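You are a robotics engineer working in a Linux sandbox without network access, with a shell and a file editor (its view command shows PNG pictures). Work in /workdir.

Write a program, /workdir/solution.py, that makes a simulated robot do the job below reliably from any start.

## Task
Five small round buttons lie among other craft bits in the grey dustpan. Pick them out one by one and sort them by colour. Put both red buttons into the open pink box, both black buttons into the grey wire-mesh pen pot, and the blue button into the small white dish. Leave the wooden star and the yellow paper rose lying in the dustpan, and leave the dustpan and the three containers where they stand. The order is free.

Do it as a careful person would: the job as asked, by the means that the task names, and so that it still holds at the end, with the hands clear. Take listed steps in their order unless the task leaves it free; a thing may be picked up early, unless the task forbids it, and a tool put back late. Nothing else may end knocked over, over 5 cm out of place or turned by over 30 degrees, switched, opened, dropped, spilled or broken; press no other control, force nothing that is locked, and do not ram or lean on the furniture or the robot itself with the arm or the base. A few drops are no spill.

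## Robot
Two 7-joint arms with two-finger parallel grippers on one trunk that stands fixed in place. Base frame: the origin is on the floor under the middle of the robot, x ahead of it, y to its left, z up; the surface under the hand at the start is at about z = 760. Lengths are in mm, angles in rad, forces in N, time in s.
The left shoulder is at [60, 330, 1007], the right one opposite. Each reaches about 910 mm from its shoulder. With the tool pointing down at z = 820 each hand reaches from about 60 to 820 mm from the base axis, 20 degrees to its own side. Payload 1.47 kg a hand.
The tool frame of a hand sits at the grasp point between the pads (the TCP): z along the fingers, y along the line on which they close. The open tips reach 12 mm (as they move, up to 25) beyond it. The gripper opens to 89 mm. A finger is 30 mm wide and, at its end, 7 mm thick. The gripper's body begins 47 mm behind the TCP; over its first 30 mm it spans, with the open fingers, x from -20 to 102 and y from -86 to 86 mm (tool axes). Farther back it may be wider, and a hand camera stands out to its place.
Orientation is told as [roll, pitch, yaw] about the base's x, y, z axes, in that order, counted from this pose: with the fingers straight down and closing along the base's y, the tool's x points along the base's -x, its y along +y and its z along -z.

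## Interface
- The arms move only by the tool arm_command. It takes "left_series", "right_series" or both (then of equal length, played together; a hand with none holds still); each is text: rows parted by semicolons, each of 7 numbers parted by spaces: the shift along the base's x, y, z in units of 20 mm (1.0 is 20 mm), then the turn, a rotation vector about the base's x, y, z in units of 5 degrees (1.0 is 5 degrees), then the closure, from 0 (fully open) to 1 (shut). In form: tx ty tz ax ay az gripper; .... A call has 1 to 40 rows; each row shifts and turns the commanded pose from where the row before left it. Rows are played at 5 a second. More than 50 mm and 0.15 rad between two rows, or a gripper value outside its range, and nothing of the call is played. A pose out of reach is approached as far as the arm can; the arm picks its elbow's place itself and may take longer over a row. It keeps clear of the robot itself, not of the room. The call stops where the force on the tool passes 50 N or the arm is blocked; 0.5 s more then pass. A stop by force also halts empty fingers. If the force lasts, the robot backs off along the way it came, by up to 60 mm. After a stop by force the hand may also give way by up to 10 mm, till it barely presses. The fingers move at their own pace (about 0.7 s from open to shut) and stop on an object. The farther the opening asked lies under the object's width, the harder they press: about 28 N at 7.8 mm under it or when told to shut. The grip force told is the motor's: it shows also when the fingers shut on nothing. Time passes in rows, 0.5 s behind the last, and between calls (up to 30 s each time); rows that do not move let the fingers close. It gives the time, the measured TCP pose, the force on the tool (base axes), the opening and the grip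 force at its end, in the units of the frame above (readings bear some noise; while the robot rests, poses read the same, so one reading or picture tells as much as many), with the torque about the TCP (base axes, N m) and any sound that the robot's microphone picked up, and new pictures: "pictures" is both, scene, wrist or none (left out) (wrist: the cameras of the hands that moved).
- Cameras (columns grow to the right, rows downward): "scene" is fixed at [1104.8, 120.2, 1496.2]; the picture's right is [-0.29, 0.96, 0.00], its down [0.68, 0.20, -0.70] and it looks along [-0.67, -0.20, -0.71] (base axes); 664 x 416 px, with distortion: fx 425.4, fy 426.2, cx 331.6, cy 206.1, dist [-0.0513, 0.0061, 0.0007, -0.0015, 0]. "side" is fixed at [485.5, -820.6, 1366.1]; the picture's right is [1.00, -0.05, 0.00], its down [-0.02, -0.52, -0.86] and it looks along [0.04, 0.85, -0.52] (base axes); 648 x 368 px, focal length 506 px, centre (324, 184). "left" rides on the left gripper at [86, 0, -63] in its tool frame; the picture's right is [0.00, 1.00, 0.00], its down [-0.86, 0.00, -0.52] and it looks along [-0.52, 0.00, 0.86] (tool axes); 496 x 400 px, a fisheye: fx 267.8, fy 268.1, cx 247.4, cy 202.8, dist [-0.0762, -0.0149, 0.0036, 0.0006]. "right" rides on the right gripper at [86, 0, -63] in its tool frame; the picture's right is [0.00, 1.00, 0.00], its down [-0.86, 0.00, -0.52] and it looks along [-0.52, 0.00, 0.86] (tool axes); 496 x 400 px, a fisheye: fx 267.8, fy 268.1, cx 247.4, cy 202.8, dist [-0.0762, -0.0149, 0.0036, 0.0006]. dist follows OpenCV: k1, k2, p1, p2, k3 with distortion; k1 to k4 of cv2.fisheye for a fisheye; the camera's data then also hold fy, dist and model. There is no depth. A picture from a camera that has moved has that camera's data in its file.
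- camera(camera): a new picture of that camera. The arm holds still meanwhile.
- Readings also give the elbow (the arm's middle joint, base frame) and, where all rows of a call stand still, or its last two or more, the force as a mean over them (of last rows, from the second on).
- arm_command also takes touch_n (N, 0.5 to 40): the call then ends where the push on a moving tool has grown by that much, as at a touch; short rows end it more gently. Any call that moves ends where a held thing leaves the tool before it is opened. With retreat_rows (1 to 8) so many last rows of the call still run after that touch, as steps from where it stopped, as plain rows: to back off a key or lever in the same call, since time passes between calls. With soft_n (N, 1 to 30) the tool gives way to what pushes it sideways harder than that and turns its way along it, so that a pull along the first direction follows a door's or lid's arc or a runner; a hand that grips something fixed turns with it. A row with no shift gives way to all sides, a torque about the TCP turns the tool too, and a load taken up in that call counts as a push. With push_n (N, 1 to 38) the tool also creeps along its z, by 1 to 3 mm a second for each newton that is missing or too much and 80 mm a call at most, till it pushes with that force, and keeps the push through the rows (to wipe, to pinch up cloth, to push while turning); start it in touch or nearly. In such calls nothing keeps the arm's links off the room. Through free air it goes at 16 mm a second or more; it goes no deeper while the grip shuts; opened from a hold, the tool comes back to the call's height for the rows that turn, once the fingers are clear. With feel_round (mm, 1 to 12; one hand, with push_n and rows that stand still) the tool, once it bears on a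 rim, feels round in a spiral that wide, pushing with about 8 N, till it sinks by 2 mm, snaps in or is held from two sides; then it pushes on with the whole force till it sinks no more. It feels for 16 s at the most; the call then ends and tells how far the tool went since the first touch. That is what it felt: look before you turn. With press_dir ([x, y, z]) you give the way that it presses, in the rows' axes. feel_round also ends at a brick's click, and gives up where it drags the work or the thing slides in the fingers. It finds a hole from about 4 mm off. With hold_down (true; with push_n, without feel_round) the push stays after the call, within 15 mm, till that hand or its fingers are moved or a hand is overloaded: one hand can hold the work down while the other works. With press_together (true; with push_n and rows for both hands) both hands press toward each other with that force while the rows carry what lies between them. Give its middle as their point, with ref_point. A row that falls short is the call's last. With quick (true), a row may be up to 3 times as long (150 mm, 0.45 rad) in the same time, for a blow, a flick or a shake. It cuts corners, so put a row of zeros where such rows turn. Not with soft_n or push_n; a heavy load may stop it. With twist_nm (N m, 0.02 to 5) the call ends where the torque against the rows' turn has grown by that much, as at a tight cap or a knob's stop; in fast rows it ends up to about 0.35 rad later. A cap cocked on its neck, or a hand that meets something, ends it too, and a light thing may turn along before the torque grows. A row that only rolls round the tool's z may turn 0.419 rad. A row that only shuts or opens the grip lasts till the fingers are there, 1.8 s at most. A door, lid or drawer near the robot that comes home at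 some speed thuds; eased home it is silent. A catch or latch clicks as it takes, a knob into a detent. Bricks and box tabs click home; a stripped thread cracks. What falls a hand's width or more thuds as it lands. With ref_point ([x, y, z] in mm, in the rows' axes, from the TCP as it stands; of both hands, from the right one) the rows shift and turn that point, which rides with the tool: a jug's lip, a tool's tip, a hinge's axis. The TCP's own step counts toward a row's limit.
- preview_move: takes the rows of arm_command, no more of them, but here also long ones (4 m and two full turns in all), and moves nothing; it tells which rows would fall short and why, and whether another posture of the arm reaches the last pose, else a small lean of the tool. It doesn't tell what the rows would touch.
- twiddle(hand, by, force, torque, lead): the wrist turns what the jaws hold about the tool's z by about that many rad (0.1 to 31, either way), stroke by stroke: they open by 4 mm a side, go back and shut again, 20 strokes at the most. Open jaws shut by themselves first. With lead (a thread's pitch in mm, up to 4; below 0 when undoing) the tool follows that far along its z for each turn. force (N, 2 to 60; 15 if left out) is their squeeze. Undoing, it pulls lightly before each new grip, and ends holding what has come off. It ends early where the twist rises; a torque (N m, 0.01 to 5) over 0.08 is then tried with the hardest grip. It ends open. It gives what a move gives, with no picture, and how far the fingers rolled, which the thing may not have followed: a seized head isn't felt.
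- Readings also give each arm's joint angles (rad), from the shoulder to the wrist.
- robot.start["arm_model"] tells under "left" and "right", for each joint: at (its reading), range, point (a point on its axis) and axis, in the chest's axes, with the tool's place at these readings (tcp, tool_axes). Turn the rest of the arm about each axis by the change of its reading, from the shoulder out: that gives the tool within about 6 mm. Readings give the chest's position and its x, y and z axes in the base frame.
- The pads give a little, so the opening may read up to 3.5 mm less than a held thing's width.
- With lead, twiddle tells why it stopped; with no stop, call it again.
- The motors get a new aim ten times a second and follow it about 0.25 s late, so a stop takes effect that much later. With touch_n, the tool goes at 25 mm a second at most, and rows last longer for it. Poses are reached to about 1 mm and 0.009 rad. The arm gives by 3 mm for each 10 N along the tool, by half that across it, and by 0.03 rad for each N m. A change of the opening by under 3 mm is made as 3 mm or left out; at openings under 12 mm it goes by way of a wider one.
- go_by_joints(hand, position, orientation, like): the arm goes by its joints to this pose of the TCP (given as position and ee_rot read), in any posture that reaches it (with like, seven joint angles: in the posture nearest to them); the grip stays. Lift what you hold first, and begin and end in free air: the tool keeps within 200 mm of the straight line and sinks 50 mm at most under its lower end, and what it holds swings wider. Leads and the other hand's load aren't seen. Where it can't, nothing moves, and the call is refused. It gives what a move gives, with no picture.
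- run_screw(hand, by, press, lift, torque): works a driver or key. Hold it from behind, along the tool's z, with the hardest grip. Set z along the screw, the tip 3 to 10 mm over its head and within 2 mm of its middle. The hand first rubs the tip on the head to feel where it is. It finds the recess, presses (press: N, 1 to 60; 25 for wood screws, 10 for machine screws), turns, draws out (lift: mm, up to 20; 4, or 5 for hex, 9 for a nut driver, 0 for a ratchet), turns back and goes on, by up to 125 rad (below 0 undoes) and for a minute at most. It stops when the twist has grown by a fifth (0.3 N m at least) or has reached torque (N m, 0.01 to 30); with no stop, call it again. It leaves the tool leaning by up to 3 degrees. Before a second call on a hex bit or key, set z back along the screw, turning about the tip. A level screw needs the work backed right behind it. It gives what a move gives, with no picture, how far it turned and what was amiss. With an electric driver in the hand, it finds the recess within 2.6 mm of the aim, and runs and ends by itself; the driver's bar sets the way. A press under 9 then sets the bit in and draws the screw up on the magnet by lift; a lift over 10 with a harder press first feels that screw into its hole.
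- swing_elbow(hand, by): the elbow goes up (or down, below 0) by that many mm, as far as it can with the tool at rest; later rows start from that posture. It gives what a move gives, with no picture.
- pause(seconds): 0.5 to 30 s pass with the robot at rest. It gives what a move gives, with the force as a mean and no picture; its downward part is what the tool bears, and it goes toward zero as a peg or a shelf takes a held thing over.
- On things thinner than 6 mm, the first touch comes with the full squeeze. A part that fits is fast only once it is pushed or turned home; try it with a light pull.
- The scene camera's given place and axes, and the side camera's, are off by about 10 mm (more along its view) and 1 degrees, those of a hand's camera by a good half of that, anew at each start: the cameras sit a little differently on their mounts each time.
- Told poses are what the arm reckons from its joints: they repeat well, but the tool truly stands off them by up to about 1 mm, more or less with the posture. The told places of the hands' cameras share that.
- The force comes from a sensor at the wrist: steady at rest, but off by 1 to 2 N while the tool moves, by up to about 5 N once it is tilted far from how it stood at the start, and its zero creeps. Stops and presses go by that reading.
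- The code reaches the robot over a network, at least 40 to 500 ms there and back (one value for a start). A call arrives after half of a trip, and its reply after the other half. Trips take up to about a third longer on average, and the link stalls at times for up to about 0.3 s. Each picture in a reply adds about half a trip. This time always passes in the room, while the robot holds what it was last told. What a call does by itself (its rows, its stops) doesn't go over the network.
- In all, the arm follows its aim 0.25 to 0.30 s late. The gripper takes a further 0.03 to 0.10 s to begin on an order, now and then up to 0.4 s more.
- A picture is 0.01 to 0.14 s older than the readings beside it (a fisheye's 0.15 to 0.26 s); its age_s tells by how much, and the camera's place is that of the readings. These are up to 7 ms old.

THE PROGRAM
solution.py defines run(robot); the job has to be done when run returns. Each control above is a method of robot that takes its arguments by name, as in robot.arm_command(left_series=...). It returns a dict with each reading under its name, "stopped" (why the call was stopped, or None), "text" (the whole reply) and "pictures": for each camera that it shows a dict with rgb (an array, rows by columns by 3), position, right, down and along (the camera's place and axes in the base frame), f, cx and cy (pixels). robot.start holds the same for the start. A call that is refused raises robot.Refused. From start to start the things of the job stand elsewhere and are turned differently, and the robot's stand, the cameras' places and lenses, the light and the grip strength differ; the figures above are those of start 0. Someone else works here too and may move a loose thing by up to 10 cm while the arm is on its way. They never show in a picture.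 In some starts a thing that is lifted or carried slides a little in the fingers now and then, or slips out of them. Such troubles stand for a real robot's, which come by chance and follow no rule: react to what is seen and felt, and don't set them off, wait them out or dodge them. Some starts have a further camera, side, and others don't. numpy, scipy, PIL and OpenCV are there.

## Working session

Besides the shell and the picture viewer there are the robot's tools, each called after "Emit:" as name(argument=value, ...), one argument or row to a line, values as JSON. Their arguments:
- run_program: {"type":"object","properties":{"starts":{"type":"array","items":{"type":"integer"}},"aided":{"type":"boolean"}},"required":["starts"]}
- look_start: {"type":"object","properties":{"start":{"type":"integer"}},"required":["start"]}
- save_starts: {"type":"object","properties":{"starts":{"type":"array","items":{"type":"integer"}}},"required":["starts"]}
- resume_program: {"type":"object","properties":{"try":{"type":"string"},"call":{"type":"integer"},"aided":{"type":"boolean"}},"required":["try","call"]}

Start 0 reads:
clock: 0.0
left_position: [363.5, 145.4, 1129.3]
left_ee_rot: [0.0, 0.0, 0.0]
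left_force: [0.0, 0.0, 0.0]
left_torque: [0.0, 0.0, 0.0]
left_width: 88.9
left_gripper_force: 0.1
left_joint angles: [1.155, -0.449, -0.449, 1.955, -0.188, 1.595, -2.4]
left_elbow: [46.9, 416.1, 1292.0]
right_position: [351.0, -173.5, 1103.0]
right_ee_rot: [0.0, -0.002, 0.0]
right_force: [0.0, 0.0, 0.0]
right_torque: [0.0, 0.0, 0.0]
right_width: 88.9
right_gripper_force: 0.0
right_joint angles: [1.101, -0.559, -0.431, 2.107, -0.223, 1.55, -2.407]
right_elbow: [28.0, -442.0, 1280.9]
chest position: [-0.2, -0.0, 1007.1]
chest axes: [[1.0, 0.0, 0.0], [0.0, 1.0, 0.0], [0.0, 0.0, 1.0]]
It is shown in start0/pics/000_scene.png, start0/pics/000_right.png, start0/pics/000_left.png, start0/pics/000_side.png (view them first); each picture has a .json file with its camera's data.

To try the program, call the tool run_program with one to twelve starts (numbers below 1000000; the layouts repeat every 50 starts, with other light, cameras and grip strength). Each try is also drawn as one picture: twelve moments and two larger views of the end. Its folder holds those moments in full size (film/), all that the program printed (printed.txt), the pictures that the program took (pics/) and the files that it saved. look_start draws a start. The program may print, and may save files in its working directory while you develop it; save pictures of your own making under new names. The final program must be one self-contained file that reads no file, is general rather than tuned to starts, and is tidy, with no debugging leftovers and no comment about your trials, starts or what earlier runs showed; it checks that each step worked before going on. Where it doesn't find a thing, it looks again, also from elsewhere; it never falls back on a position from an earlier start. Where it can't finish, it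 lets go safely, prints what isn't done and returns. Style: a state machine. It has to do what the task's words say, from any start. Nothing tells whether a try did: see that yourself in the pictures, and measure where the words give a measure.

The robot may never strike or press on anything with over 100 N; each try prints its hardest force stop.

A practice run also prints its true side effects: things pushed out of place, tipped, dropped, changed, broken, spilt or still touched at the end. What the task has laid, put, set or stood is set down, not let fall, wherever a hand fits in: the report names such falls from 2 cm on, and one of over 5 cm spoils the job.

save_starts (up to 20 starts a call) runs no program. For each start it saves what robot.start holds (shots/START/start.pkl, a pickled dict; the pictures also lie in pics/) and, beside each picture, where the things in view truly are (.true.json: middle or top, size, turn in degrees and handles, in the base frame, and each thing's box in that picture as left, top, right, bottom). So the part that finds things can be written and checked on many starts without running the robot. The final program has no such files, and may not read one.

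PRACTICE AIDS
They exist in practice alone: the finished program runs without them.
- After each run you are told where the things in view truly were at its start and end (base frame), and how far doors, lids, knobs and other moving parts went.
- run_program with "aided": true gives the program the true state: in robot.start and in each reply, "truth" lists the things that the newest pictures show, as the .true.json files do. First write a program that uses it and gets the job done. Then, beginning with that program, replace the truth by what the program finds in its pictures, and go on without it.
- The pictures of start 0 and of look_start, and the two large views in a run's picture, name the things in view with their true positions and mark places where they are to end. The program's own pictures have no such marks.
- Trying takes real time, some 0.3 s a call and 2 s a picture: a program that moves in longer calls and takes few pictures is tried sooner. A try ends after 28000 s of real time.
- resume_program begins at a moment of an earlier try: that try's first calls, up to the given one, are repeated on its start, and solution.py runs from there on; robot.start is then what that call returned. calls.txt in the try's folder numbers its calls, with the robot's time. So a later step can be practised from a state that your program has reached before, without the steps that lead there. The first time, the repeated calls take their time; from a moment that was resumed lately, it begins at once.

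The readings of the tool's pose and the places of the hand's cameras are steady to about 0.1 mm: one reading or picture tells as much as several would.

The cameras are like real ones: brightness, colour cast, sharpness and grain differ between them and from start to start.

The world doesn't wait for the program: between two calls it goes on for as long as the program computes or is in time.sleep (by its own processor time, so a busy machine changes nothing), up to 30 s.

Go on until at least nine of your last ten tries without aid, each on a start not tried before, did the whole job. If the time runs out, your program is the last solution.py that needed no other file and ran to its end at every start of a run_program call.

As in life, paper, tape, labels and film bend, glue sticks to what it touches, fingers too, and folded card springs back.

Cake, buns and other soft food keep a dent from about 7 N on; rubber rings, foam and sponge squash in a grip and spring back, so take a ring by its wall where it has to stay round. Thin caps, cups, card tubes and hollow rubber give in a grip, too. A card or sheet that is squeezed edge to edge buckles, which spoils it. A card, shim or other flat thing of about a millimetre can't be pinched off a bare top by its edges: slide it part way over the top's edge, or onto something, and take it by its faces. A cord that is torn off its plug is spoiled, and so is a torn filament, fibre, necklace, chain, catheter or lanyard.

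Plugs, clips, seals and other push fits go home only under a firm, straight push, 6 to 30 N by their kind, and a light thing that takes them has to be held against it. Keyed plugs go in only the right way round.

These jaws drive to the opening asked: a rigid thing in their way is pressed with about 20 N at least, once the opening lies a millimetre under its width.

```bash
cd /workdir; ls -laR . | head -50; cat start0/pics/*.json; nproc; free -g; python3 -c "import cv2, scipy, numpy; print(cv2.__version__, scipy.__version__, numpy.__version__)"; pip list 2>/dev/null
```

```text
.:
total 16
drwxr-xr-x  4 agent agent 4096 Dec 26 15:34 .
drwxr-xr-x 22 root  root  4096 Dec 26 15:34 ..
drwxr-xr-x  2 agent agent 4096 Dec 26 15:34 pics
drwxr-xr-x  3 agent agent 4096 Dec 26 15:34 start0

./pics:
total 8
drwxr-xr-x 2 agent agent 4096 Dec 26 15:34 .
drwxr-xr-x 4 agent agent 4096 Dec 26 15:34 ..

./start0:
total 12
drwxr-xr-x 3 agent agent 4096 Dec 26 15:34 .
drwxr-xr-x 4 agent agent 4096 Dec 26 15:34 ..
drwxr-xr-x 2 agent agent 4096 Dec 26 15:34 pics

./start0/pics:
total 1312
drwxr-xr-x 2 agent agent   4096 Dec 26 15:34 .
drwxr-xr-x 3 agent agent   4096 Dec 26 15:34 ..
-rw-r--r-- 1 agent agent    267 Jan  1  1970 000_left.json
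-rw-r--r-- 1 agent agent 295117 Jan  1  1970 000_left.png
-rw-r--r-- 1 agent agent    270 Jan  1  1970 000_right.json
-rw-r--r-- 1 agent agent 287873 Jan  1  1970 000_right.png
-rw-r--r-- 1 agent agent    276 Jan  1  1970 000_scene.json
-rw-r--r-- 1 agent agent 366566 Jan  1  1970 000_scene.png
-rw-r--r-- 1 agent agent    196 Jan  1  1970 000_side.json
-rw-r--r-- 1 agent agent 356599 Jan  1  1970 000_side.png
{"position": [277.0, 146.2, 1192.6], "right": [-0.0012, 1.0, 0.001], "down": [0.8566, 0.0005, 0.516], "along": [0.516, 0.0015, -0.8566], "f": 267.8, "cx": 247.4, "cy": 202.8, "fy": 268.1, "dist": [-0.0762, -0.0149, 0.0036, 0.0006], "model": "fisheye", "age_s": 0.213}{"position": [264.1, -173.6, 1165.6], "right": [-0.001, 1.0, 0.0008], "down": [0.8557, 0.0004, 0.5176], "along": [0.5176, 0.0012, -0.8557], "f": 267.8, "cx": 247.4, "cy": 202.8, "fy": 268.1, "dist": [-0.0762, -0.0149, 0.0036, 0.0006], "model": "fisheye", "age_s": 0.204}{"position": [1104.8, 120.2, 1496.2], "right": [-0.2871, 0.9579, 0.0], "down": [0.6812, 0.2042, -0.7031], "along": [-0.6735, -0.2018, -0.7111], "f": 425.4, "cx": 331.6, "cy": 206.1, "fy": 426.2, "dist": [-0.0513, 0.0061, 0.0007, -0.0015, 0], "model": "radial", "age_s": 0.061}{"position": [485.5, -820.6, 1366.1], "right": [0.999, -0.0454, 0.0], "down": [-0.0235, -0.5169, -0.8557], "along": [0.0388, 0.8548, -0.5174], "f": 505.5, "cx": 324.0, "cy": 184.0, "age_s": 0.104}2
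               total        used        free      shared  buff/cache   available
Mem:               3           0           3           0           0           3
Swap:              0           0           0
4.12.0 1.16.1 2.3.5
```

View /workdir/start0/pics/000_scene.png

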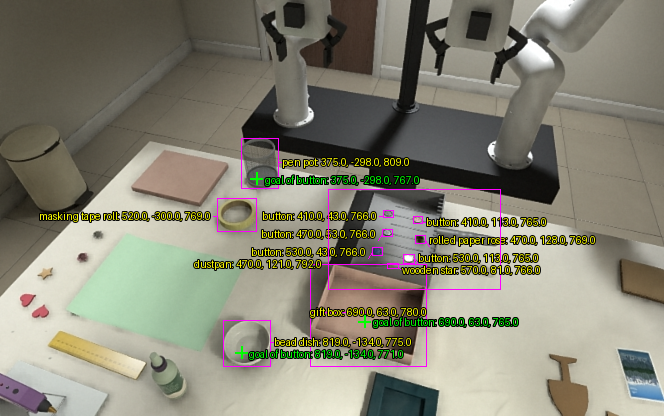

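View /workdir/start0/pics/000_right.png

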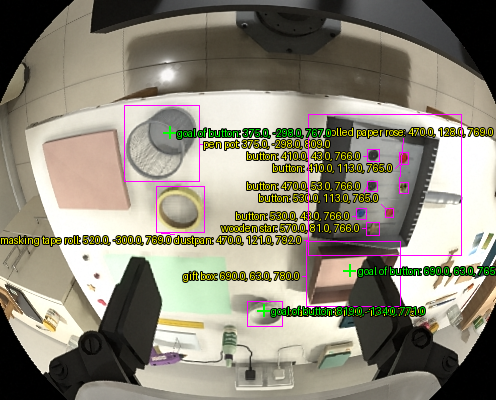

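View /workdir/start0/pics/000_left.png

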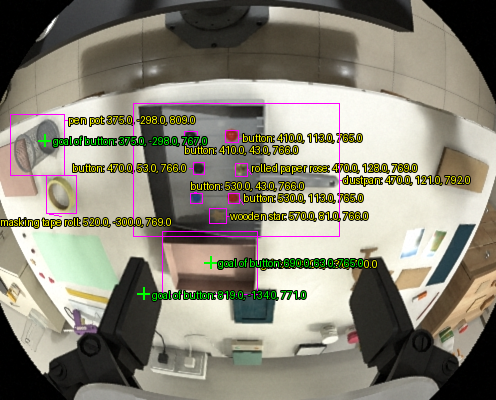

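View /workdir/start0/pics/000_side.png

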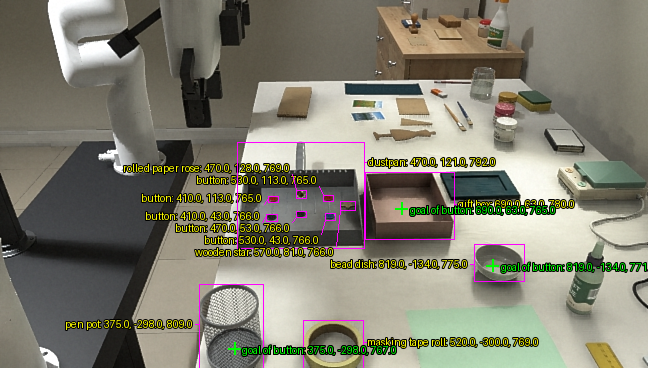

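Emit:
save_starts(
  starts=[0,1,2,3,4,5,6,7,8,9,10,11,12,13,14,15,16,17,18,19],
)

```text
shots/0: start.pkl, pics/000_scene.true.json, pics/000_right.true.json, pics/000_left.true.json, pics/000_side.true.json
shots/1: start.pkl, pics/000_scene.true.json, pics/000_right.true.json, pics/000_left.true.json, pics/000_side.true.json
shots/2: start.pkl, pics/000_scene.true.json, pics/000_right.true.json, pics/000_left.true.json, pics/000_side.true.json
shots/3: start.pkl, pics/000_scene.true.json, pics/000_right.true.json, pics/000_left.true.json, pics/000_side.true.json
shots/4: start.pkl, pics/000_scene.true.json, pics/000_right.true.json, pics/000_left.true.json, pics/000_side.true.json
shots/5: start.pkl, pics/000_scene.true.json, pics/000_right.true.json, pics/000_left.true.json, pics/000_side.true.json
shots/6: start.pkl, pics/000_scene.true.json, pics/000_right.true.json, pics/000_left.true.json, pics/000_side.true.json
shots/7: start.pkl, pics/000_scene.true.json, pics/000_right.true.json, pics/000_left.true.json, pics/000_side.true.json
shots/8: start.pkl, pics/000_scene.true.json, pics/000_right.true.json, pics/000_left.true.json, pics/000_side.true.json
shots/9: start.pkl, pics/000_scene.true.json, pics/000_right.true.json, pics/000_left.true.json, pics/000_side.true.json
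shots/10: start.pkl, pics/000_scene.true.json, pics/000_right.true.json, pics/000_left.true.json, pics/000_side.true.json
shots/11: start.pkl, pics/000_scene.true.json, pics/000_right.true.json, pics/000_left.true.json, pics/000_side.true.json
shots/12: start.pkl, pics/000_scene.true.json, pics/000_right.true.json, pics/000_left.true.json, pics/000_side.true.json
shots/13: start.pkl, pics/000_scene.true.json, pics/000_right.true.json, pics/000_left.true.json, pics/000_side.true.json
shots/14: start.pkl, pics/000_scene.true.json, pics/000_right.true.json, pics/000_left.true.json, pics/000_side.true.json
shots/15: start.pkl, pics/000_scene.true.json, pics/000_right.true.json, pics/000_left.true.json, pics/000_side.true.json
shots/16: start.pkl, pics/000_scene.true.json, pics/000_right.true.json, pics/000_left.true.json, pics/000_side.true.json
shots/17: start.pkl, pics/000_scene.true.json, pics/000_right.true.json, pics/000_left.true.json, pics/000_side.true.json
shots/18: start.pkl, pics/000_scene.true.json, pics/000_right.true.json, pics/000_left.true.json, pics/000_side.true.json
shots/19: start.pkl, pics/000_scene.true.json, pics/000_right.true.json, pics/000_left.true.json, pics/000_side.true.json
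```

```bash
cd /workdir; ls -R shots/0; cat shots/0/pics/000_scene.true.json; echo; python3 -c "
import pickle
d=pickle.load(open('shots/0/start.pkl','rb'))
for k,v in d.items():
    if k=='pictures':
        for c,p in v.items(): print(c,{a:(b.shape if a=='rgb' else b) for a,b in p.items()})
    else: print(k,repr(v))
"
```

```text
shots/0:
pics
start.pkl

shots/0/pics:
000_left.json
000_left.png
000_left.true.json
000_right.json
000_right.png
000_right.true.json
000_scene.json
000_scene.png
000_scene.true.json
000_side.json
000_side.png
000_side.true.json
{"time_s": 0.0, "things": [{"name": "button", "centre": [530.0, 113.0, 765.0], "size": [22.0, 21.0, 4.0], "yaw": -90.0, "tilt": 0, "foot_top_z": [763.0, 767.0], "box": [403, 254, 414, 263]}, {"name": "gift box", "centre": [690.0, 63.0, 780.0], "size": [190.0, 150.0, 40.0], "yaw": -90.0, "tilt": 0, "foot_top_z": [760.0, 800.0], "box": [310, 264, 426, 366]}, {"name": "button", "centre": [410.0, 113.0, 765.0], "size": [22.0, 21.0, 4.0], "yaw": -90.0, "tilt": 0, "foot_top_z": [763.0, 767.0], "box": [413, 216, 422, 223]}, {"name": "button", "centre": [410.0, 43.0, 766.0], "size": [22.0, 21.0, 4.0], "yaw": -90.0, "tilt": 0, "foot_top_z": [764.0, 768.0], "box": [383, 210, 393, 217]}, {"name": "pen pot", "centre": [375.0, -298.0, 809.0], "size": [80.0, 80.0, 98.0], "yaw": -136.0, "tilt": 0, "foot_top_z": [760.0, 858.0], "box": [241, 138, 278, 188]}, {"name": "button", "centre": [470.0, 53.0, 766.0], "size": [22.0, 21.0, 4.0], "yaw": -90.0, "tilt": 0, "foot_top_z": [764.0, 768.0], "box": [382, 229, 392, 236]}, {"name": "button", "centre": [530.0, 43.0, 766.0], "size": [22.0, 21.0, 4.0], "yaw": -90.0, "tilt": 0, "foot_top_z": [764.0, 768.0], "box": [372, 247, 382, 255]}, {"name": "bead dish", "centre": [819.0, -134.0, 775.0],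 "size": [85.0, 83.0, 30.0], "yaw": -79.0, "tilt": 0, "foot_top_z": [760.0, 790.0], "box": [223, 320, 270, 366]}, {"name": "rolled paper rose", "centre": [470.0, 128.0, 769.0], "size": [25.0, 24.0, 12.0], "yaw": -90.0, "tilt": 0, "foot_top_z": [763.0, 775.0], "box": [415, 235, 425, 243]}, {"name": "dustpan", "centre": [470.0, 121.0, 792.0], "size": [343.0, 245.0, 64.0], "yaw": -90.0, "tilt": 0, "foot_top_z": [760.0, 824.0], "handles": [[470.0, 240.0, 809.0]], "box": [328, 189, 500, 289]}, {"name": "masking tape roll", "centre": [520.0, -300.0, 769.0], "size": [88.0, 88.0, 18.0], "yaw": -90.0, "tilt": 0, "foot_top_z": [760.0, 778.0], "box": [217, 198, 256, 231]}, {"name": "wooden star", "centre": [570.0, 81.0, 766.0], "size": [31.0, 32.0, 4.0], "yaw": -90.0, "tilt": 0, "foot_top_z": [764.0, 768.0], "box": [387, 263, 398, 268]}]}
stopped None
text 'clock: 0.0\nleft_position: [363.5, 145.4, 1129.3]\nleft_ee_rot: [0.0, 0.0, 0.0]\nleft_force: [0.0, 0.0, 0.0]\nleft_torque: [0.0, 0.0, 0.0]\nleft_width: 88.9\nleft_gripper_force: 0.1\nleft_joint angles: [1.155, -0.449, -0.449, 1.955, -0.188, 1.595, -2.4]\nleft_elbow: [46.9, 416.1, 1292.0]\nright_position: [351.0, -173.5, 1103.0]\nright_ee_rot: [0.0, -0.002, 0.0]\nright_force: [0.0, 0.0, 0.0]\nright_torque: [0.0, 0.0, 0.0]\nright_width: 88.9\nright_gripper_force: 0.0\nright_joint angles: [1.101, -0.559, -0.431, 2.107, -0.223, 1.55, -2.407]\nright_elbow: [28.0, -442.0, 1280.9]\nchest position: [-0.2, -0.0, 1007.1]\nchest axes: [[1.0, 0.0, 0.0], [0.0, 1.0, 0.0], [0.0, 0.0, 1.0]]'
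clock 0.0
left_position [363.5, 145.4, 1129.3]
left_ee_rot [0.0, 0.0, 0.0]
left_force [0.0, 0.0, 0.0]
left_torque [0.0, 0.0, 0.0]
left_width 88.9
left_gripper_force 0.1
left_joint angles [1.155, -0.449, -0.449, 1.955, -0.188, 1.595, -2.4]
left_elbow [46.9, 416.1, 1292.0]
right_position [351.0, -173.5, 1103.0]
right_ee_rot [0.0, -0.002, 0.0]
right_force [0.0, 0.0, 0.0]
right_torque [0.0, 0.0, 0.0]
right_width 88.9
right_gripper_force 0.0
right_joint angles [1.101, -0.559, -0.431, 2.107, -0.223, 1.55, -2.407]
right_elbow [28.0, -442.0, 1280.9]
chest position [-0.2, -0.0, 1007.1]
chest axes [[1.0, 0.0, 0.0], [0.0, 1.0, 0.0], [0.0, 0.0, 1.0]]
scene {'position': array([1104.8,  120.2, 1496.2]), 'right': array([-0.2871,  0.9579,  0.    ]), 'down': array([ 0.6812,  0.2042, -0.7031]), 'along': array([-0.6735, -0.2018, -0.7111]), 'f': 425.4, 'cx': 331.6, 'cy': 206.1, 'fy': 426.2, 'dist': array([-0.0513,  0.0061,  0.0007, -0.0015,  0.    ]), 'model': 'radial', 'age_s': 0.061, 'rgb': (416, 664, 3)}
right {'position': array([ 264.1, -173.6, 1165.6]), 'right': array([-1.e-03,  1.e+00,  8.e-04]), 'down': array([8.557e-01, 4.000e-04, 5.176e-01]), 'along': array([ 0.5176,  0.0012, -0.8557]), 'f': 267.8, 'cx': 247.4, 'cy': 202.8, 'fy': 268.1, 'dist': array([-0.0762, -0.0149,  0.0036,  0.0006]), 'model': 'fisheye', 'age_s': 0.204, 'rgb': (400, 496, 3)}
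left {'position': array([ 277. ,  146.2, 1192.6]), 'right': array([-0.0012,  1.    ,  0.001 ]), 'down': array([8.566e-01, 5.000e-04, 5.160e-01]), 'along': array([ 0.516 ,  0.0015, -0.8566]), 'f': 267.8, 'cx': 247.4, 'cy': 202.8, 'fy': 268.1, 'dist': array([-0.0762, -0.0149,  0.0036,  0.0006]), 'model': 'fisheye', 'age_s': 0.213, 'rgb': (400, 496, 3)}
side {'position': array([ 485.5, -820.6, 1366.1]), 'right': array([ 0.999 , -0.0454,  0.    ]), 'down': array([-0.0235, -0.5169, -0.8557]), 'along': array([ 0.0388,  0.8548, -0.5174]), 'f': 505.5, 'cx': 324.0, 'cy': 184.0, 'age_s': 0.104, 'rgb': (368, 648, 3)}
arm_model {'left': {'at': [1.15576, -0.44803, -0.44803, 1.95425, -0.18867, 1.59593, -2.3993], 'range': [[-3.05433, 3.05433], [-2.02458, 2.05949], [-3.05433, 3.05433], [-0.05236, 3.15905], [-3.05433, 3.05433], [-1.65806, 3.10669], [-3.05433, 3.05433]], 'point': [[60.0, 330.0, 0.0], [60.0, 330.0, 0.0], [8.8, 446.1, 264.1], [46.8, 416.3, 284.6], [307.6, 196.9, 369.2], [307.6, 196.9, 369.2], [363.6, 145.5, 272.2]], 'axis': [[0.0, 0.0, -1.0], [0.9151, 0.4033, 0.0], [0.1747, -0.3964, -0.9013], [0.6673, 0.7207, -0.1876], [-0.7368, 0.6757, -0.0249], [0.6759, 0.737, -0.0001], [0.0003, -0.0001, 1.0]], 'slides': [False, False, False, False, False, False, False], 'tcp': [363.5, 145.5, 122.4], 'tool_axes': [[-1.0, 0.0, 0.0003], [0.0, 1.0, 0.0001], [-0.0003, 0.0001, -1.0]]}, 'right': {'at': [1.1013, -0.55781, -0.4304, 2.10679, -0.22323, 1.55038, -2.40681], 'range': [[-3.05433, 3.05433], [-2.02458, 2.05949], [-3.05433, 3.05433], [-0.05236, 3.15905], [-3.05433, 3.05433], [-1.65806, 3.10669], [-3.05433, 3.05433]], 'point': [[60.0, -330.0, 0.0], [60.0, -330.0, 0.0], [-10.2, -468.3, 248.6], [27.7, -442.1, 273.8], [294.4, -224.3, 342.7], [294.4, -224.3, 342.7], [350.9, -173.4, 245.7]], 'axis':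 [[0.0, 0.0, 1.0], [-0.8918, 0.4524, 0.0], [-0.2395, -0.4721, 0.8484], [-0.6504, 0.7268, 0.2208], [0.7421, 0.67, -0.0197], [-0.6702, 0.7422, -0.0006], [0.001, 0.0001, -1.0]], 'slides': [False, False, False, False, False, False, False], 'tcp': [351.1, -173.4, 95.9], 'tool_axes': [[-1.0, 0.0003, -0.001], [0.0003, 1.0, 0.0001], [0.001, 0.0001, -1.0]]}}
```

Emit:
save_starts(
  starts=[20,21,22,23,24,25,26,27,28,29,30,31,32,33,34,35,36,37,38,39],
)

```text
shots/20: start.pkl, pics/000_scene.true.json, pics/000_right.true.json, pics/000_left.true.json, pics/000_side.true.json
shots/21: start.pkl, pics/000_scene.true.json, pics/000_right.true.json, pics/000_left.true.json, pics/000_side.true.json
shots/22: start.pkl, pics/000_scene.true.json, pics/000_right.true.json, pics/000_left.true.json, pics/000_side.true.json
shots/23: start.pkl, pics/000_scene.true.json, pics/000_right.true.json, pics/000_left.true.json, pics/000_side.true.json
shots/24: start.pkl, pics/000_scene.true.json, pics/000_right.true.json, pics/000_left.true.json, pics/000_side.true.json
shots/25: start.pkl, pics/000_scene.true.json, pics/000_right.true.json, pics/000_left.true.json, pics/000_side.true.json
shots/26: start.pkl, pics/000_scene.true.json, pics/000_right.true.json, pics/000_left.true.json, pics/000_side.true.json
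shots/27: start.pkl, pics/000_scene.true.json, pics/000_right.true.json, pics/000_left.true.json, pics/000_side.true.json
shots/28: start.pkl, pics/000_scene.true.json, pics/000_right.true.json, pics/000_left.true.json, pics/000_side.true.json
shots/29: start.pkl, pics/000_scene.true.json, pics/000_right.true.json, pics/000_left.true.json, pics/000_side.true.json
shots/30: start.pkl, pics/000_scene.true.json, pics/000_right.true.json, pics/000_left.true.json, pics/000_side.true.json
shots/31: start.pkl, pics/000_scene.true.json, pics/000_right.true.json, pics/000_left.true.json, pics/000_side.true.json
shots/32: start.pkl, pics/000_scene.true.json, pics/000_right.true.json, pics/000_left.true.json, pics/000_side.true.json
shots/33: start.pkl, pics/000_scene.true.json, pics/000_right.true.json, pics/000_left.true.json, pics/000_side.true.json
shots/34: start.pkl, pics/000_scene.true.json, pics/000_right.true.json, pics/000_left.true.json, pics/000_side.true.json
shots/35: start.pkl, pics/000_scene.true.json, pics/000_right.true.json, pics/000_left.true.json, pics/000_side.true.json
shots/36: start.pkl, pics/000_scene.true.json, pics/000_right.true.json, pics/000_left.true.json, pics/000_side.true.json
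shots/37: start.pkl, pics/000_scene.true.json, pics/000_right.true.json, pics/000_left.true.json, pics/000_side.true.json
shots/38: start.pkl, pics/000_scene.true.json, pics/000_right.true.json, pics/000_left.true.json, pics/000_side.true.json
shots/39: start.pkl, pics/000_scene.true.json, pics/000_right.true.json, pics/000_left.true.json, pics/000_side.true.json
```

```bash
cd /workdir; cat > ls_truth.py <<'E'
import json,sys,glob,pickle
for s in map(int,sys.argv[1:]):
    T={}
    for f in sorted(glob.glob(f'shots/{s}/pics/*.true.json')):
        for t in json.load(open(f))['things']:
            T[(t['name'],tuple(t['centre']))]=t
    d=pickle.load(open(f'shots/{s}/start.pkl','rb'))
    print('==',s,list(d['pictures']),d['left_position'],d['left_ee_rot'],d['right_position'],d['right_ee_rot'],d['chest position'],d['pictures']['scene']['position'])
    for k in sorted(T):
        t=T[k]; print('  ',t['name'],t['centre'],t['size'],t['yaw'],t['tilt'],t['foot_top_z'])
E
python3 ls_truth.py 0 1 2 3 4 5 6 7
```

```text
== 0 ['scene', 'right', 'left', 'side'] [363.5, 145.4, 1129.3] [0.0, 0.0, 0.0] [351.0, -173.5, 1103.0] [0.0, -0.002, 0.0] [-0.2, -0.0, 1007.1] [1104.8  120.2 1496.2]
   bead dish [819.0, -134.0, 775.0] [85.0, 83.0, 30.0] -79.0 0 [760.0, 790.0]
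   button [410.0, 43.0, 766.0] [22.0, 21.0, 4.0] -90.0 0 [764.0, 768.0]
   button [410.0, 113.0, 765.0] [22.0, 21.0, 4.0] -90.0 0 [763.0, 767.0]
   button [470.0, 53.0, 766.0] [22.0, 21.0, 4.0] -90.0 0 [764.0, 768.0]
   button [530.0, 43.0, 766.0] [22.0, 21.0, 4.0] -90.0 0 [764.0, 768.0]
   button [530.0, 113.0, 765.0] [22.0, 21.0, 4.0] -90.0 0 [763.0, 767.0]
   dustpan [470.0, 121.0, 792.0] [343.0, 245.0, 64.0] -90.0 0 [760.0, 824.0]
   gift box [690.0, 63.0, 780.0] [190.0, 150.0, 40.0] -90.0 0 [760.0, 800.0]
   masking tape roll [520.0, -300.0, 769.0] [88.0, 88.0, 18.0] -90.0 0 [760.0, 778.0]
   pen pot [375.0, -298.0, 809.0] [80.0, 80.0, 98.0] -136.0 0 [760.0, 858.0]
   rolled paper rose [470.0, 128.0, 769.0] [25.0, 24.0, 12.0] -90.0 0 [763.0, 775.0]
   wooden star [570.0, 81.0, 766.0] [31.0, 32.0, 4.0] -90.0 0 [764.0, 768.0]
== 1 ['scene', 'right', 'left', 'side'] [357.9, 159.5, 1155.1] [0.002, -0.002, 0.0] [352.7, -171.0, 1094.8] [0.002, -0.002, -0.002] [0.1, -0.0, 1007.0] [1011.4  104.2 1623.8]
   bead dish [751.0, -196.0, 775.0] [85.0, 83.0, 30.0] -48.0 0 [760.0, 790.0]
   button [360.0, 2.0, 766.0] [22.0, 21.0, 4.0] -90.0 0 [764.0, 768.0]
   button [360.0, 72.0, 765.0] [22.0, 21.0, 4.0] -90.0 0 [763.0, 767.0]
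   button [420.0, 12.0, 766.0] [22.0, 21.0, 4.0] -90.0 0 [764.0, 768.0]
   button [480.0, 2.0, 766.0] [22.0, 21.0, 4.0] -90.0 0 [764.0, 768.0]
   button [480.0, 72.0, 765.0] [22.0, 21.0, 4.0] -90.0 0 [763.0, 767.0]
   dustpan [420.0, 80.0, 792.0] [343.0, 245.0, 64.0] -90.0 0 [760.0, 824.0]
   gift box [640.0, 22.0, 780.0] [190.0, 150.0, 40.0] -90.0 0 [760.0, 800.0]
   masking tape roll [470.0, -350.0, 769.0] [88.0, 88.0, 18.0] -90.0 0 [760.0, 778.0]
   pen pot [576.0, -195.0, 809.0] [80.0, 80.0, 98.0] -173.0 0 [760.0, 858.0]
   rolled paper rose [420.0, 87.0, 769.0] [25.0, 24.0, 12.0] -90.0 0 [763.0, 775.0]
   wooden star [520.0, 40.0, 766.0] [31.0, 32.0, 4.0] -90.0 0 [764.0, 768.0]
== 2 ['scene', 'right', 'left', 'side'] [354.1, 168.1, 1158.1] [0.0, -0.002, 0.0] [368.5, -134.4, 1176.2] [-0.002, -0.002, -0.002] [-0.1, -0.1, 1006.7] [ 680.3  538.2 1567.6]
   bead dish [672.0, -155.0, 775.0] [85.0, 83.0, 30.0] -15.0 0 [760.0, 790.0]
   button [377.0, 100.0, 766.0] [22.0, 21.0, 4.0] -90.0 0 [764.0, 768.0]
   button [377.0, 170.0, 765.0] [22.0, 21.0, 4.0] -90.0 0 [763.0, 767.0]
   button [437.0, 110.0, 766.0] [22.0, 21.0, 4.0] -90.0 0 [764.0, 768.0]
   button [497.0, 100.0, 766.0] [22.0, 21.0, 4.0] -90.0 0 [764.0, 768.0]
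   button [497.0, 170.0, 765.0] [22.0, 21.0, 4.0] -90.0 0 [763.0, 767.0]
   dustpan [437.0, 178.0, 792.0] [343.0, 245.0, 64.0] -90.0 0 [760.0, 824.0]
   gift box [657.0, 120.0, 780.0] [190.0, 150.0, 40.0] -90.0 0 [760.0, 800.0]
   masking tape roll [420.0, -300.0, 769.0] [88.0, 88.0, 18.0] -90.0 0 [760.0, 778.0]
   pen pot [521.0, -142.0, 809.0] [80.0, 80.0, 98.0] -53.0 0 [760.0, 858.0]
   rolled paper rose [437.0, 185.0, 769.0] [25.0, 24.0, 12.0] -90.0 0 [763.0, 775.0]
   wooden star [537.0, 138.0, 766.0] [31.0, 32.0, 4.0] -90.0 0 [764.0, 768.0]
== 3 ['scene', 'right', 'left', 'side'] [390.8, 32.6, 1091.8] [0.0, 0.001, 0.002] [391.5, -247.1, 1098.2] [0.0, 0.0, -0.002] [0.1, -0.2, 1007.0] [ 540.1 -856.2 1405.6]
   bead dish [715.0, -259.0, 775.0] [85.0, 83.0, 30.0] 173.0 0 [760.0, 790.0]
   button [310.0, -82.0, 766.0] [22.0, 21.0, 4.0] -90.0 0 [764.0, 768.0]
   button [310.0, -12.0, 765.0] [22.0, 21.0, 4.0] -90.0 0 [763.0, 767.0]
   button [370.0, -72.0, 766.0] [22.0, 21.0, 4.0] -90.0 0 [764.0, 768.0]
   button [430.0, -82.0, 766.0] [22.0, 21.0, 4.0] -90.0 0 [764.0, 768.0]
   button [430.0, -12.0, 765.0] [22.0, 21.0, 4.0] -90.0 0 [763.0, 767.0]
   dustpan [370.0, -4.0, 792.0] [343.0, 245.0, 64.0] -90.0 0 [760.0, 824.0]
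   gift box [590.0, -62.0, 780.0] [190.0, 150.0, 40.0] -90.0 0 [760.0, 800.0]
   masking tape roll [420.0, -400.0, 769.0] [88.0, 88.0, 18.0] -90.0 0 [760.0, 778.0]
   pen pot [314.0, -323.0, 809.0] [80.0, 80.0, 98.0] 170.0 0 [760.0, 858.0]
   rolled paper rose [370.0, 3.0, 769.0] [25.0, 24.0, 12.0] -90.0 0 [763.0, 775.0]
   wooden star [470.0, -44.0, 766.0] [31.0, 32.0, 4.0] -90.0 0 [764.0, 768.0]
== 4 ['scene', 'right', 'left', 'side'] [359.6, 154.7, 1164.2] [0.0, 0.001, 0.0] [354.5, -166.1, 1103.1] [0.0, 0.0, 0.0] [-0.1, -0.1, 1007.1] [ 878.   633.  1665.8]
   bead dish [567.0, -137.0, 775.0] [85.0, 83.0, 30.0] -8.0 0 [760.0, 790.0]
   button [310.0, 9.0, 766.0] [22.0, 21.0, 4.0] -90.0 0 [764.0, 768.0]
   button [310.0, 79.0, 765.0] [22.0, 21.0, 4.0] -90.0 0 [763.0, 767.0]
   button [370.0, 19.0, 766.0] [22.0, 21.0, 4.0] -90.0 0 [764.0, 768.0]
   button [430.0, 9.0, 766.0] [22.0, 21.0, 4.0] -90.0 0 [764.0, 768.0]
   button [430.0, 79.0, 765.0] [22.0, 21.0, 4.0] -90.0 0 [763.0, 767.0]
   dustpan [370.0, 87.0, 792.0] [343.0, 245.0, 64.0] -90.0 0 [760.0, 824.0]
   gift box [590.0, 29.0, 780.0] [190.0, 150.0, 40.0] -90.0 0 [760.0, 800.0]
   masking tape roll [420.0, -300.0, 769.0] [88.0, 88.0, 18.0] -90.0 0 [760.0, 778.0]
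   pen pot [262.0, -277.0, 809.0] [80.0, 80.0, 98.0] -154.0 0 [760.0, 858.0]
   rolled paper rose [370.0, 94.0, 769.0] [25.0, 24.0, 12.0] -90.0 0 [763.0, 775.0]
   wooden star [470.0, 47.0, 766.0] [31.0, 32.0, 4.0] -90.0 0 [764.0, 768.0]
== 5 ['scene', 'right', 'left', 'side'] [338.4, 197.5, 1111.2] [0.0, 0.0, 0.0] [378.3, -102.0, 1079.4] [0.0, 0.0, -0.002] [0.1, -0.1, 1007.0] [ 701.3  522.8 1599.6]
   bead dish [871.0, -96.0, 775.0] [85.0, 83.0, 30.0] 117.0 0 [760.0, 790.0]
   button [409.0, 50.0, 766.0] [22.0, 21.0, 4.0] -90.0 0 [764.0, 768.0]
   button [409.0, 120.0, 765.0] [22.0, 21.0, 4.0] -90.0 0 [763.0, 767.0]
   button [469.0, 60.0, 766.0] [22.0, 21.0, 4.0] -90.0 0 [764.0, 768.0]
   button [529.0, 50.0, 766.0] [22.0, 21.0, 4.0] -90.0 0 [764.0, 768.0]
   button [529.0, 120.0, 765.0] [22.0, 21.0, 4.0] -90.0 0 [763.0, 767.0]
   dustpan [469.0, 128.0, 792.0] [343.0, 245.0, 64.0] -90.0 0 [760.0, 824.0]
   gift box [689.0, 70.0, 780.0] [190.0, 150.0, 40.0] -90.0 0 [760.0, 800.0]
   masking tape roll [470.0, -350.0, 769.0] [88.0, 88.0, 18.0] -90.0 0 [760.0, 778.0]
   pen pot [344.0, -202.0, 809.0] [80.0, 80.0, 98.0] -64.0 0 [760.0, 858.0]
   rolled paper rose [469.0, 135.0, 769.0] [25.0, 24.0, 12.0] -90.0 0 [763.0, 775.0]
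   wooden star [569.0, 88.0, 766.0] [31.0, 32.0, 4.0] -90.0 0 [764.0, 768.0]
== 6 ['scene', 'right', 'left', 'side'] [341.3, 191.8, 1129.8] [0.002, 0.0, -0.002] [383.8, -78.2, 1152.7] [0.0, -0.002, 0.0] [-0.0, -0.0, 1007.1] [ 681.2  640.5 1541.2]
   bead dish [790.0, -162.0, 775.0] [85.0, 83.0, 30.0] 113.0 0 [760.0, 790.0]
   button [360.0, 131.0, 766.0] [22.0, 21.0, 4.0] -90.0 0 [764.0, 768.0]
   button [360.0, 201.0, 765.0] [22.0, 21.0, 4.0] -90.0 0 [763.0, 767.0]
   button [420.0, 141.0, 766.0] [22.0, 21.0, 4.0] -90.0 0 [764.0, 768.0]
   button [480.0, 131.0, 766.0] [22.0, 21.0, 4.0] -90.0 0 [764.0, 768.0]
   button [480.0, 201.0, 765.0] [22.0, 21.0, 4.0] -90.0 0 [763.0, 767.0]
   dustpan [420.0, 209.0, 792.0] [343.0, 245.0, 64.0] -90.0 0 [760.0, 824.0]
   gift box [756.0, 63.0, 780.0] [190.0, 150.0, 40.0] -101.0 0 [760.0, 800.0]
   pen pot [555.0, -101.0, 809.0] [80.0, 80.0, 98.0] 54.0 0 [760.0, 858.0]
   rolled paper rose [420.0, 216.0, 769.0] [25.0, 24.0, 12.0] -90.0 0 [763.0, 775.0]
   wooden star [520.0, 169.0, 766.0] [31.0, 32.0, 4.0] -90.0 0 [764.0, 768.0]
== 7 ['scene', 'right', 'left', 'side'] [352.6, 171.9, 1164.7] [0.0, 0.0, 0.002] [360.1, -153.5, 1106.1] [0.0, 0.0, 0.0] [0.1, 0.1, 1007.1] [ 698.7  521.6 1572. ]
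   bead dish [845.0, -28.0, 775.0] [85.0, 83.0, 30.0] 5.0 0 [760.0, 790.0]
   button [403.0, 50.0, 766.0] [22.0, 21.0, 4.0] -90.0 0 [764.0, 768.0]
   button [403.0, 120.0, 765.0] [22.0, 21.0, 4.0] -90.0 0 [763.0, 767.0]
   button [463.0, 60.0, 766.0] [22.0, 21.0, 4.0] -90.0 0 [764.0, 768.0]
   button [523.0, 50.0, 766.0] [22.0, 21.0, 4.0] -90.0 0 [764.0, 768.0]
   button [523.0, 120.0, 765.0] [22.0, 21.0, 4.0] -90.0 0 [763.0, 767.0]
   dustpan [463.0, 128.0, 792.0] [343.0, 245.0, 64.0] -90.0 0 [760.0, 824.0]
   gift box [683.0, 70.0, 780.0] [190.0, 150.0, 40.0] -90.0 0 [760.0, 800.0]
   masking tape roll [470.0, -350.0, 769.0] [88.0, 88.0, 18.0] -90.0 0 [760.0, 778.0]
   pen pot [550.0, -175.0, 809.0] [80.0, 80.0, 98.0] -130.0 0 [760.0, 858.0]
   rolled paper rose [463.0, 135.0, 769.0] [25.0, 24.0, 12.0] -90.0 0 [763.0, 775.0]
```

Emit:
save_starts(
  starts=[40,41,42,43,44,45,46,47,48,49],
)

```text
shots/40: start.pkl, pics/000_scene.true.json, pics/000_right.true.json, pics/000_left.true.json, pics/000_side.true.json
shots/41: start.pkl, pics/000_scene.true.json, pics/000_right.true.json, pics/000_left.true.json, pics/000_side.true.json
shots/42: start.pkl, pics/000_scene.true.json, pics/000_right.true.json, pics/000_left.true.json, pics/000_side.true.json
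shots/43: start.pkl, pics/000_scene.true.json, pics/000_right.true.json, pics/000_left.true.json, pics/000_side.true.json
shots/44: start.pkl, pics/000_scene.true.json, pics/000_right.true.json, pics/000_left.true.json, pics/000_side.true.json
shots/45: start.pkl, pics/000_scene.true.json, pics/000_right.true.json, pics/000_left.true.json, pics/000_side.true.json
shots/46: start.pkl, pics/000_scene.true.json, pics/000_right.true.json, pics/000_left.true.json, pics/000_side.true.json
shots/47: start.pkl, pics/000_scene.true.json, pics/000_right.true.json, pics/000_left.true.json, pics/000_side.true.json
shots/48: start.pkl, pics/000_scene.true.json, pics/000_right.true.json, pics/000_left.true.json, pics/000_side.true.json
shots/49: start.pkl, pics/000_scene.true.json, pics/000_right.true.json, pics/000_left.true.json, pics/000_side.true.json
```

```bash
cd /workdir; cat > common.py <<'E'
import json,sys,glob,pickle,numpy as np,cv2
def truth(s):
    T={}
    for f in sorted(glob.glob(f'/workdir/shots/{s}/pics/*.true.json')):
        for t in json.load(open(f))['things']:
            T[(t['name'],tuple(t['centre']))]=t
    return list(T.values())
def start(s): return pickle.load(open(f'/workdir/shots/{s}/start.pkl','rb'))
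def sheet(ims,cols,name):
    h=max(i.shape[0] for i in ims); w=max(i.shape[1] for i in ims)
    rows=(len(ims)+cols-1)//cols
    S=np.zeros((rows*h,cols*w,3),np.uint8)
    for k,i in enumerate(ims):
        if i.ndim==2: i=np.dstack([i]*3)
        S[k//cols*h:k//cols*h+i.shape[0],k%cols*w:k%cols*w+i.shape[1]]=i
    cv2.imwrite(name,S[...,::-1])
E
python3 - <<'E'
from common import *
for s in range(50):
    T=truth(s); d=start(s)
    g=lambda n:[(t['centre'][:2],t['yaw']) for t in T if t['name']==n]
    print(s,'side' in d['pictures'],'pan',g('dustpan'),'box',g('gift box'),'pot',[x[0] for x in g('pen pot')],'dish',[x[0] for x in g('bead dish')], len(g('button')), set(t['name'] for t in T)-{'dustpan','gift box','pen pot','bead dish','button','rolled paper rose','wooden star','masking tape roll'}, [t['foot_top_z'][0] for t in T if t['name']=='dustpan'])
E
```

```text
0 True pan [([470.0, 121.0], -90.0)] box [([690.0, 63.0], -90.0)] pot [[375.0, -298.0]] dish [[819.0, -134.0]] 5 set() [760.0]
1 True pan [([420.0, 80.0], -90.0)] box [([640.0, 22.0], -90.0)] pot [[576.0, -195.0]] dish [[751.0, -196.0]] 5 set() [760.0]
2 True pan [([437.0, 178.0], -90.0)] box [([657.0, 120.0], -90.0)] pot [[521.0, -142.0]] dish [[672.0, -155.0]] 5 set() [760.0]
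3 True pan [([370.0, -4.0], -90.0)] box [([590.0, -62.0], -90.0)] pot [[314.0, -323.0]] dish [[715.0, -259.0]] 5 set() [760.0]
4 True pan [([370.0, 87.0], -90.0)] box [([590.0, 29.0], -90.0)] pot [[262.0, -277.0]] dish [[567.0, -137.0]] 5 set() [760.0]
5 True pan [([469.0, 128.0], -90.0)] box [([689.0, 70.0], -90.0)] pot [[344.0, -202.0]] dish [[871.0, -96.0]] 5 set() [760.0]
6 True pan [([420.0, 209.0], -90.0)] box [([756.0, 63.0], -101.0)] pot [[555.0, -101.0]] dish [[790.0, -162.0]] 5 set() [760.0]
7 True pan [([463.0, 128.0], -90.0)] box [([683.0, 70.0], -90.0)] pot [[550.0, -175.0]] dish [[845.0, -28.0]] 5 set() [760.0]
8 True pan [([370.0, 152.0], -90.0)] box [([590.0, 94.0], -90.0)] pot [[286.0, -92.0]] dish [[830.0, -134.0]] 5 set() [760.0]
9 True pan [([370.0, 48.0], -90.0)] box [([590.0, -10.0], -90.0)] pot [[294.0, -284.0]] dish [[751.0, -104.0]] 5 {'green paper sheet', 'gift box lid'} [760.0]
10 True pan [([370.0, 17.0], -90.0)] box [([588.0, 109.0], 85.0)] pot [[662.0, -178.0]] dish [[797.0, -168.0]] 5 set() [760.0]
11 True pan [([420.0, -4.0], -90.0)] box [([640.0, -62.0], -90.0)] pot [[431.0, -273.0]] dish [[656.0, -236.0]] 5 set() [760.0]
12 True pan [([370.0, 15.0], -90.0)] box [([759.0, -127.0], -96.0)] pot [[318.0, -263.0]] dish [[569.0, -152.0]] 5 set() [760.0]
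13 True pan [([420.0, 166.0], -90.0)] box [([818.0, -39.0], 149.0)] pot [[471.0, -102.0]] dish [[600.0, -201.0]] 5 set() [760.0]
14 True pan [([431.0, 128.0], -90.0)] box [([657.0, 112.0], -81.0)] pot [[375.0, -231.0]] dish [[616.0, -129.0]] 5 set() [760.0]
15 True pan [([420.0, 221.0], -90.0)] box [([640.0, 163.0], -90.0)] pot [[382.0, -227.0]] dish [[712.0, -21.0]] 5 set() [760.0]
16 True pan [([370.0, 157.0], -90.0)] box [([590.0, 99.0], -90.0)] pot [[645.0, -196.0]] dish [[484.0, -124.0]] 5 set() [760.0]
17 True pan [([370.0, 51.0], -90.0)] box [([618.0, -155.0], -17.0)] pot [[281.0, -375.0]] dish [[804.0, -178.0]] 5 {'green paper sheet', 'gift box lid'} [760.0]
18 True pan [([420.0, 24.0], -90.0)] box [([658.0, -184.0], -82.0)] pot [[345.0, -407.0]] dish [[809.0, -156.0]] 5 {'gift box lid'} [760.0]
19 True pan [([370.0, 71.0], -90.0)] box [([590.0, 13.0], -90.0)] pot [[313.0, -329.0]] dish [[779.0, -46.0]] 5 set() [760.0]
20 True pan [([383.0, 178.0], -90.0)] box [([600.0, 168.0], -86.0)] pot [[378.0, -80.0]] dish [[764.0, -21.0]] 5 set() [760.0]
21 True pan [([386.0, 128.0], -90.0)] box [([606.0, 70.0], -90.0)] pot [[338.0, -152.0]] dish [[667.0, -208.0]] 5 set() [760.0]
22 True pan [([420.0, 55.0], -90.0)] box [([820.0, -105.0], 149.0)] pot [[352.0, -254.0]] dish [[635.0, -158.0]] 5 set() [760.0]
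23 True pan [([420.0, 103.0], -90.0)] box [([640.0, 45.0], -90.0)] pot [[374.0, -127.0]] dish [[784.0, -146.0]] 5 set() [760.0]
24 True pan [([448.0, 128.0], -90.0)] box [([843.0, -2.0], 165.0)] pot [[495.0, -133.0]] dish [[646.0, -111.0]] 5 set() [760.0]
25 True pan [([547.0, 78.0], -90.0)] box [([767.0, 20.0], -90.0)] pot [[658.0, -252.0]] dish [[796.0, -161.0]] 5 set() [760.0]
26 True pan [([420.0, 84.0], -90.0)] box [([640.0, 26.0], -90.0)] pot [[332.0, -201.0]] dish [[769.0, -153.0]] 5 set() [760.0]
27 True pan [([435.0, 178.0], -90.0)] box [([654.0, 150.0], -91.0)] pot [[395.0, -133.0]] dish [[851.0, -9.0]] 5 set() [760.0]
28 True pan [([548.0, 128.0], -90.0)] box [([768.0, 70.0], -90.0)] pot [[589.0, -226.0]] dish [[915.0, -108.0]] 5 set() [760.0]
29 True pan [([370.0, 243.0], -90.0)] box [([590.0, 185.0], -90.0)] pot [[323.0, -33.0]] dish [[688.0, 10.0]] 5 {'cardboard dress cut-out', 'lake photo'} [760.0]
30 True pan [([470.0, 60.0], -90.0)] box [([683.0, 41.0], -91.0)] pot [[534.0, -205.0]] dish [[748.0, -138.0]] 5 set() [760.0]
31 True pan [([374.0, 78.0], -90.0)] box [([594.0, 20.0], -90.0)] pot [[417.0, -261.0]] dish [[565.0, -159.0]] 5 set() [760.0]
32 True pan [([473.0, 128.0], -90.0)] box [([693.0, 70.0], -90.0)] pot [[430.0, -139.0]] dish [[630.0, -118.0]] 5 set() [760.0]
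33 True pan [([470.0, 226.0], -90.0)] box [([690.0, 168.0], -90.0)] pot [[743.0, -111.0]] dish [[804.0, 3.0]] 5 set() [760.0]
34 True pan [([470.0, 146.0], -90.0)] box [([690.0, 88.0], -90.0)] pot [[636.0, -202.0]] dish [[767.0, -183.0]] 5 set() [760.0]
35 True pan [([420.0, 40.0], -90.0)] box [([640.0, -18.0], -90.0)] pot [[468.0, -273.0]] dish [[833.0, -221.0]] 5 set() [760.0]
36 True pan [([370.0, 116.0], -90.0)] box [([640.0, -44.0], -59.0)] pot [[604.0, -258.0]] dish [[824.0, -107.0]] 5 set() [760.0]
37 True pan [([356.0, 78.0], -90.0)] box [([576.0, 20.0], -90.0)] pot [[487.0, -233.0]] dish [[674.0, -247.0]] 5 set() [760.0]
38 True pan [([470.0, 163.0], -90.0)] box [([690.0, 105.0], -90.0)] pot [[567.0, -229.0]] dish [[639.0, -71.0]] 5 set() [760.0]
39 True pan [([370.0, 132.0], -90.0)] box [([590.0, 74.0], -90.0)] pot [[492.0, -152.0]] dish [[814.0, -92.0]] 5 set() [760.0]
40 True pan [([420.0, 92.0], -90.0)] box [([640.0, 34.0], -90.0)] pot [[618.0, -148.0]] dish [[788.0, -120.0]] 5 set() [760.0]
41 True pan [([370.0, 74.0], -90.0)] box [([590.0, 16.0], -90.0)] pot [[292.0, -251.0]] dish [[687.0, -143.0]] 5 set() [760.0]
42 True pan [([521.0, 178.0], -90.0)] box [([741.0, 106.0], 92.0)] pot [[573.0, -144.0]] dish [[745.0, -114.0]] 5 set() [760.0]
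43 True pan [([482.0, 128.0], -90.0)] box [([702.0, 70.0], -90.0)] pot [[680.0, -114.0]] dish [[849.0, 33.0]] 5 set() [760.0]
44 True pan [([377.0, 178.0], -90.0)] box [([597.0, 120.0], -90.0)] pot [[429.0, -187.0]] dish [[596.0, -101.0]] 5 set() [760.0]
45 True pan [([307.0, 178.0], -90.0)] box [([708.0, 24.0], -176.0)] pot [[294.0, -236.0]] dish [[514.0, -126.0]] 5 set() [760.0]
46 True pan [([420.0, 96.0], -90.0)] box [([801.0, -36.0], -86.0)] pot [[641.0, 27.0]] dish [[533.0, -199.0]] 5 set() [760.0]
47 True pan [([420.0, 56.0], -90.0)] box [([643.0, 64.0], 96.0)] pot [[340.0, -212.0]] dish [[552.0, -215.0]] 5 set() [760.0]
48 True pan [([420.0, 48.0], -90.0)] box [([640.0, -10.0], -90.0)] pot [[605.0, -200.0]] dish [[840.0, -130.0]] 5 set() [760.0]
49 True pan [([420.0, 175.0], -90.0)] box [([841.0, 21.0], -43.0)] pot [[691.0, -192.0]] dish [[582.0, -83.0]] 5 set() [760.0]
```

```bash
cd /workdir; python3 - <<'E'
from common import *
for k in range(0,48,12):
    sheet([start(s)['pictures']['scene']['rgb'] for s in range(k,k+12)],3,f'pics/scene_{k}.png')
    sheet([start(s)['pictures'][c]['rgb'] for s in range(k,k+6) for c in('right','left')],4,f'pics/hand_{k}.png')
E
```

```text
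(no output)
```

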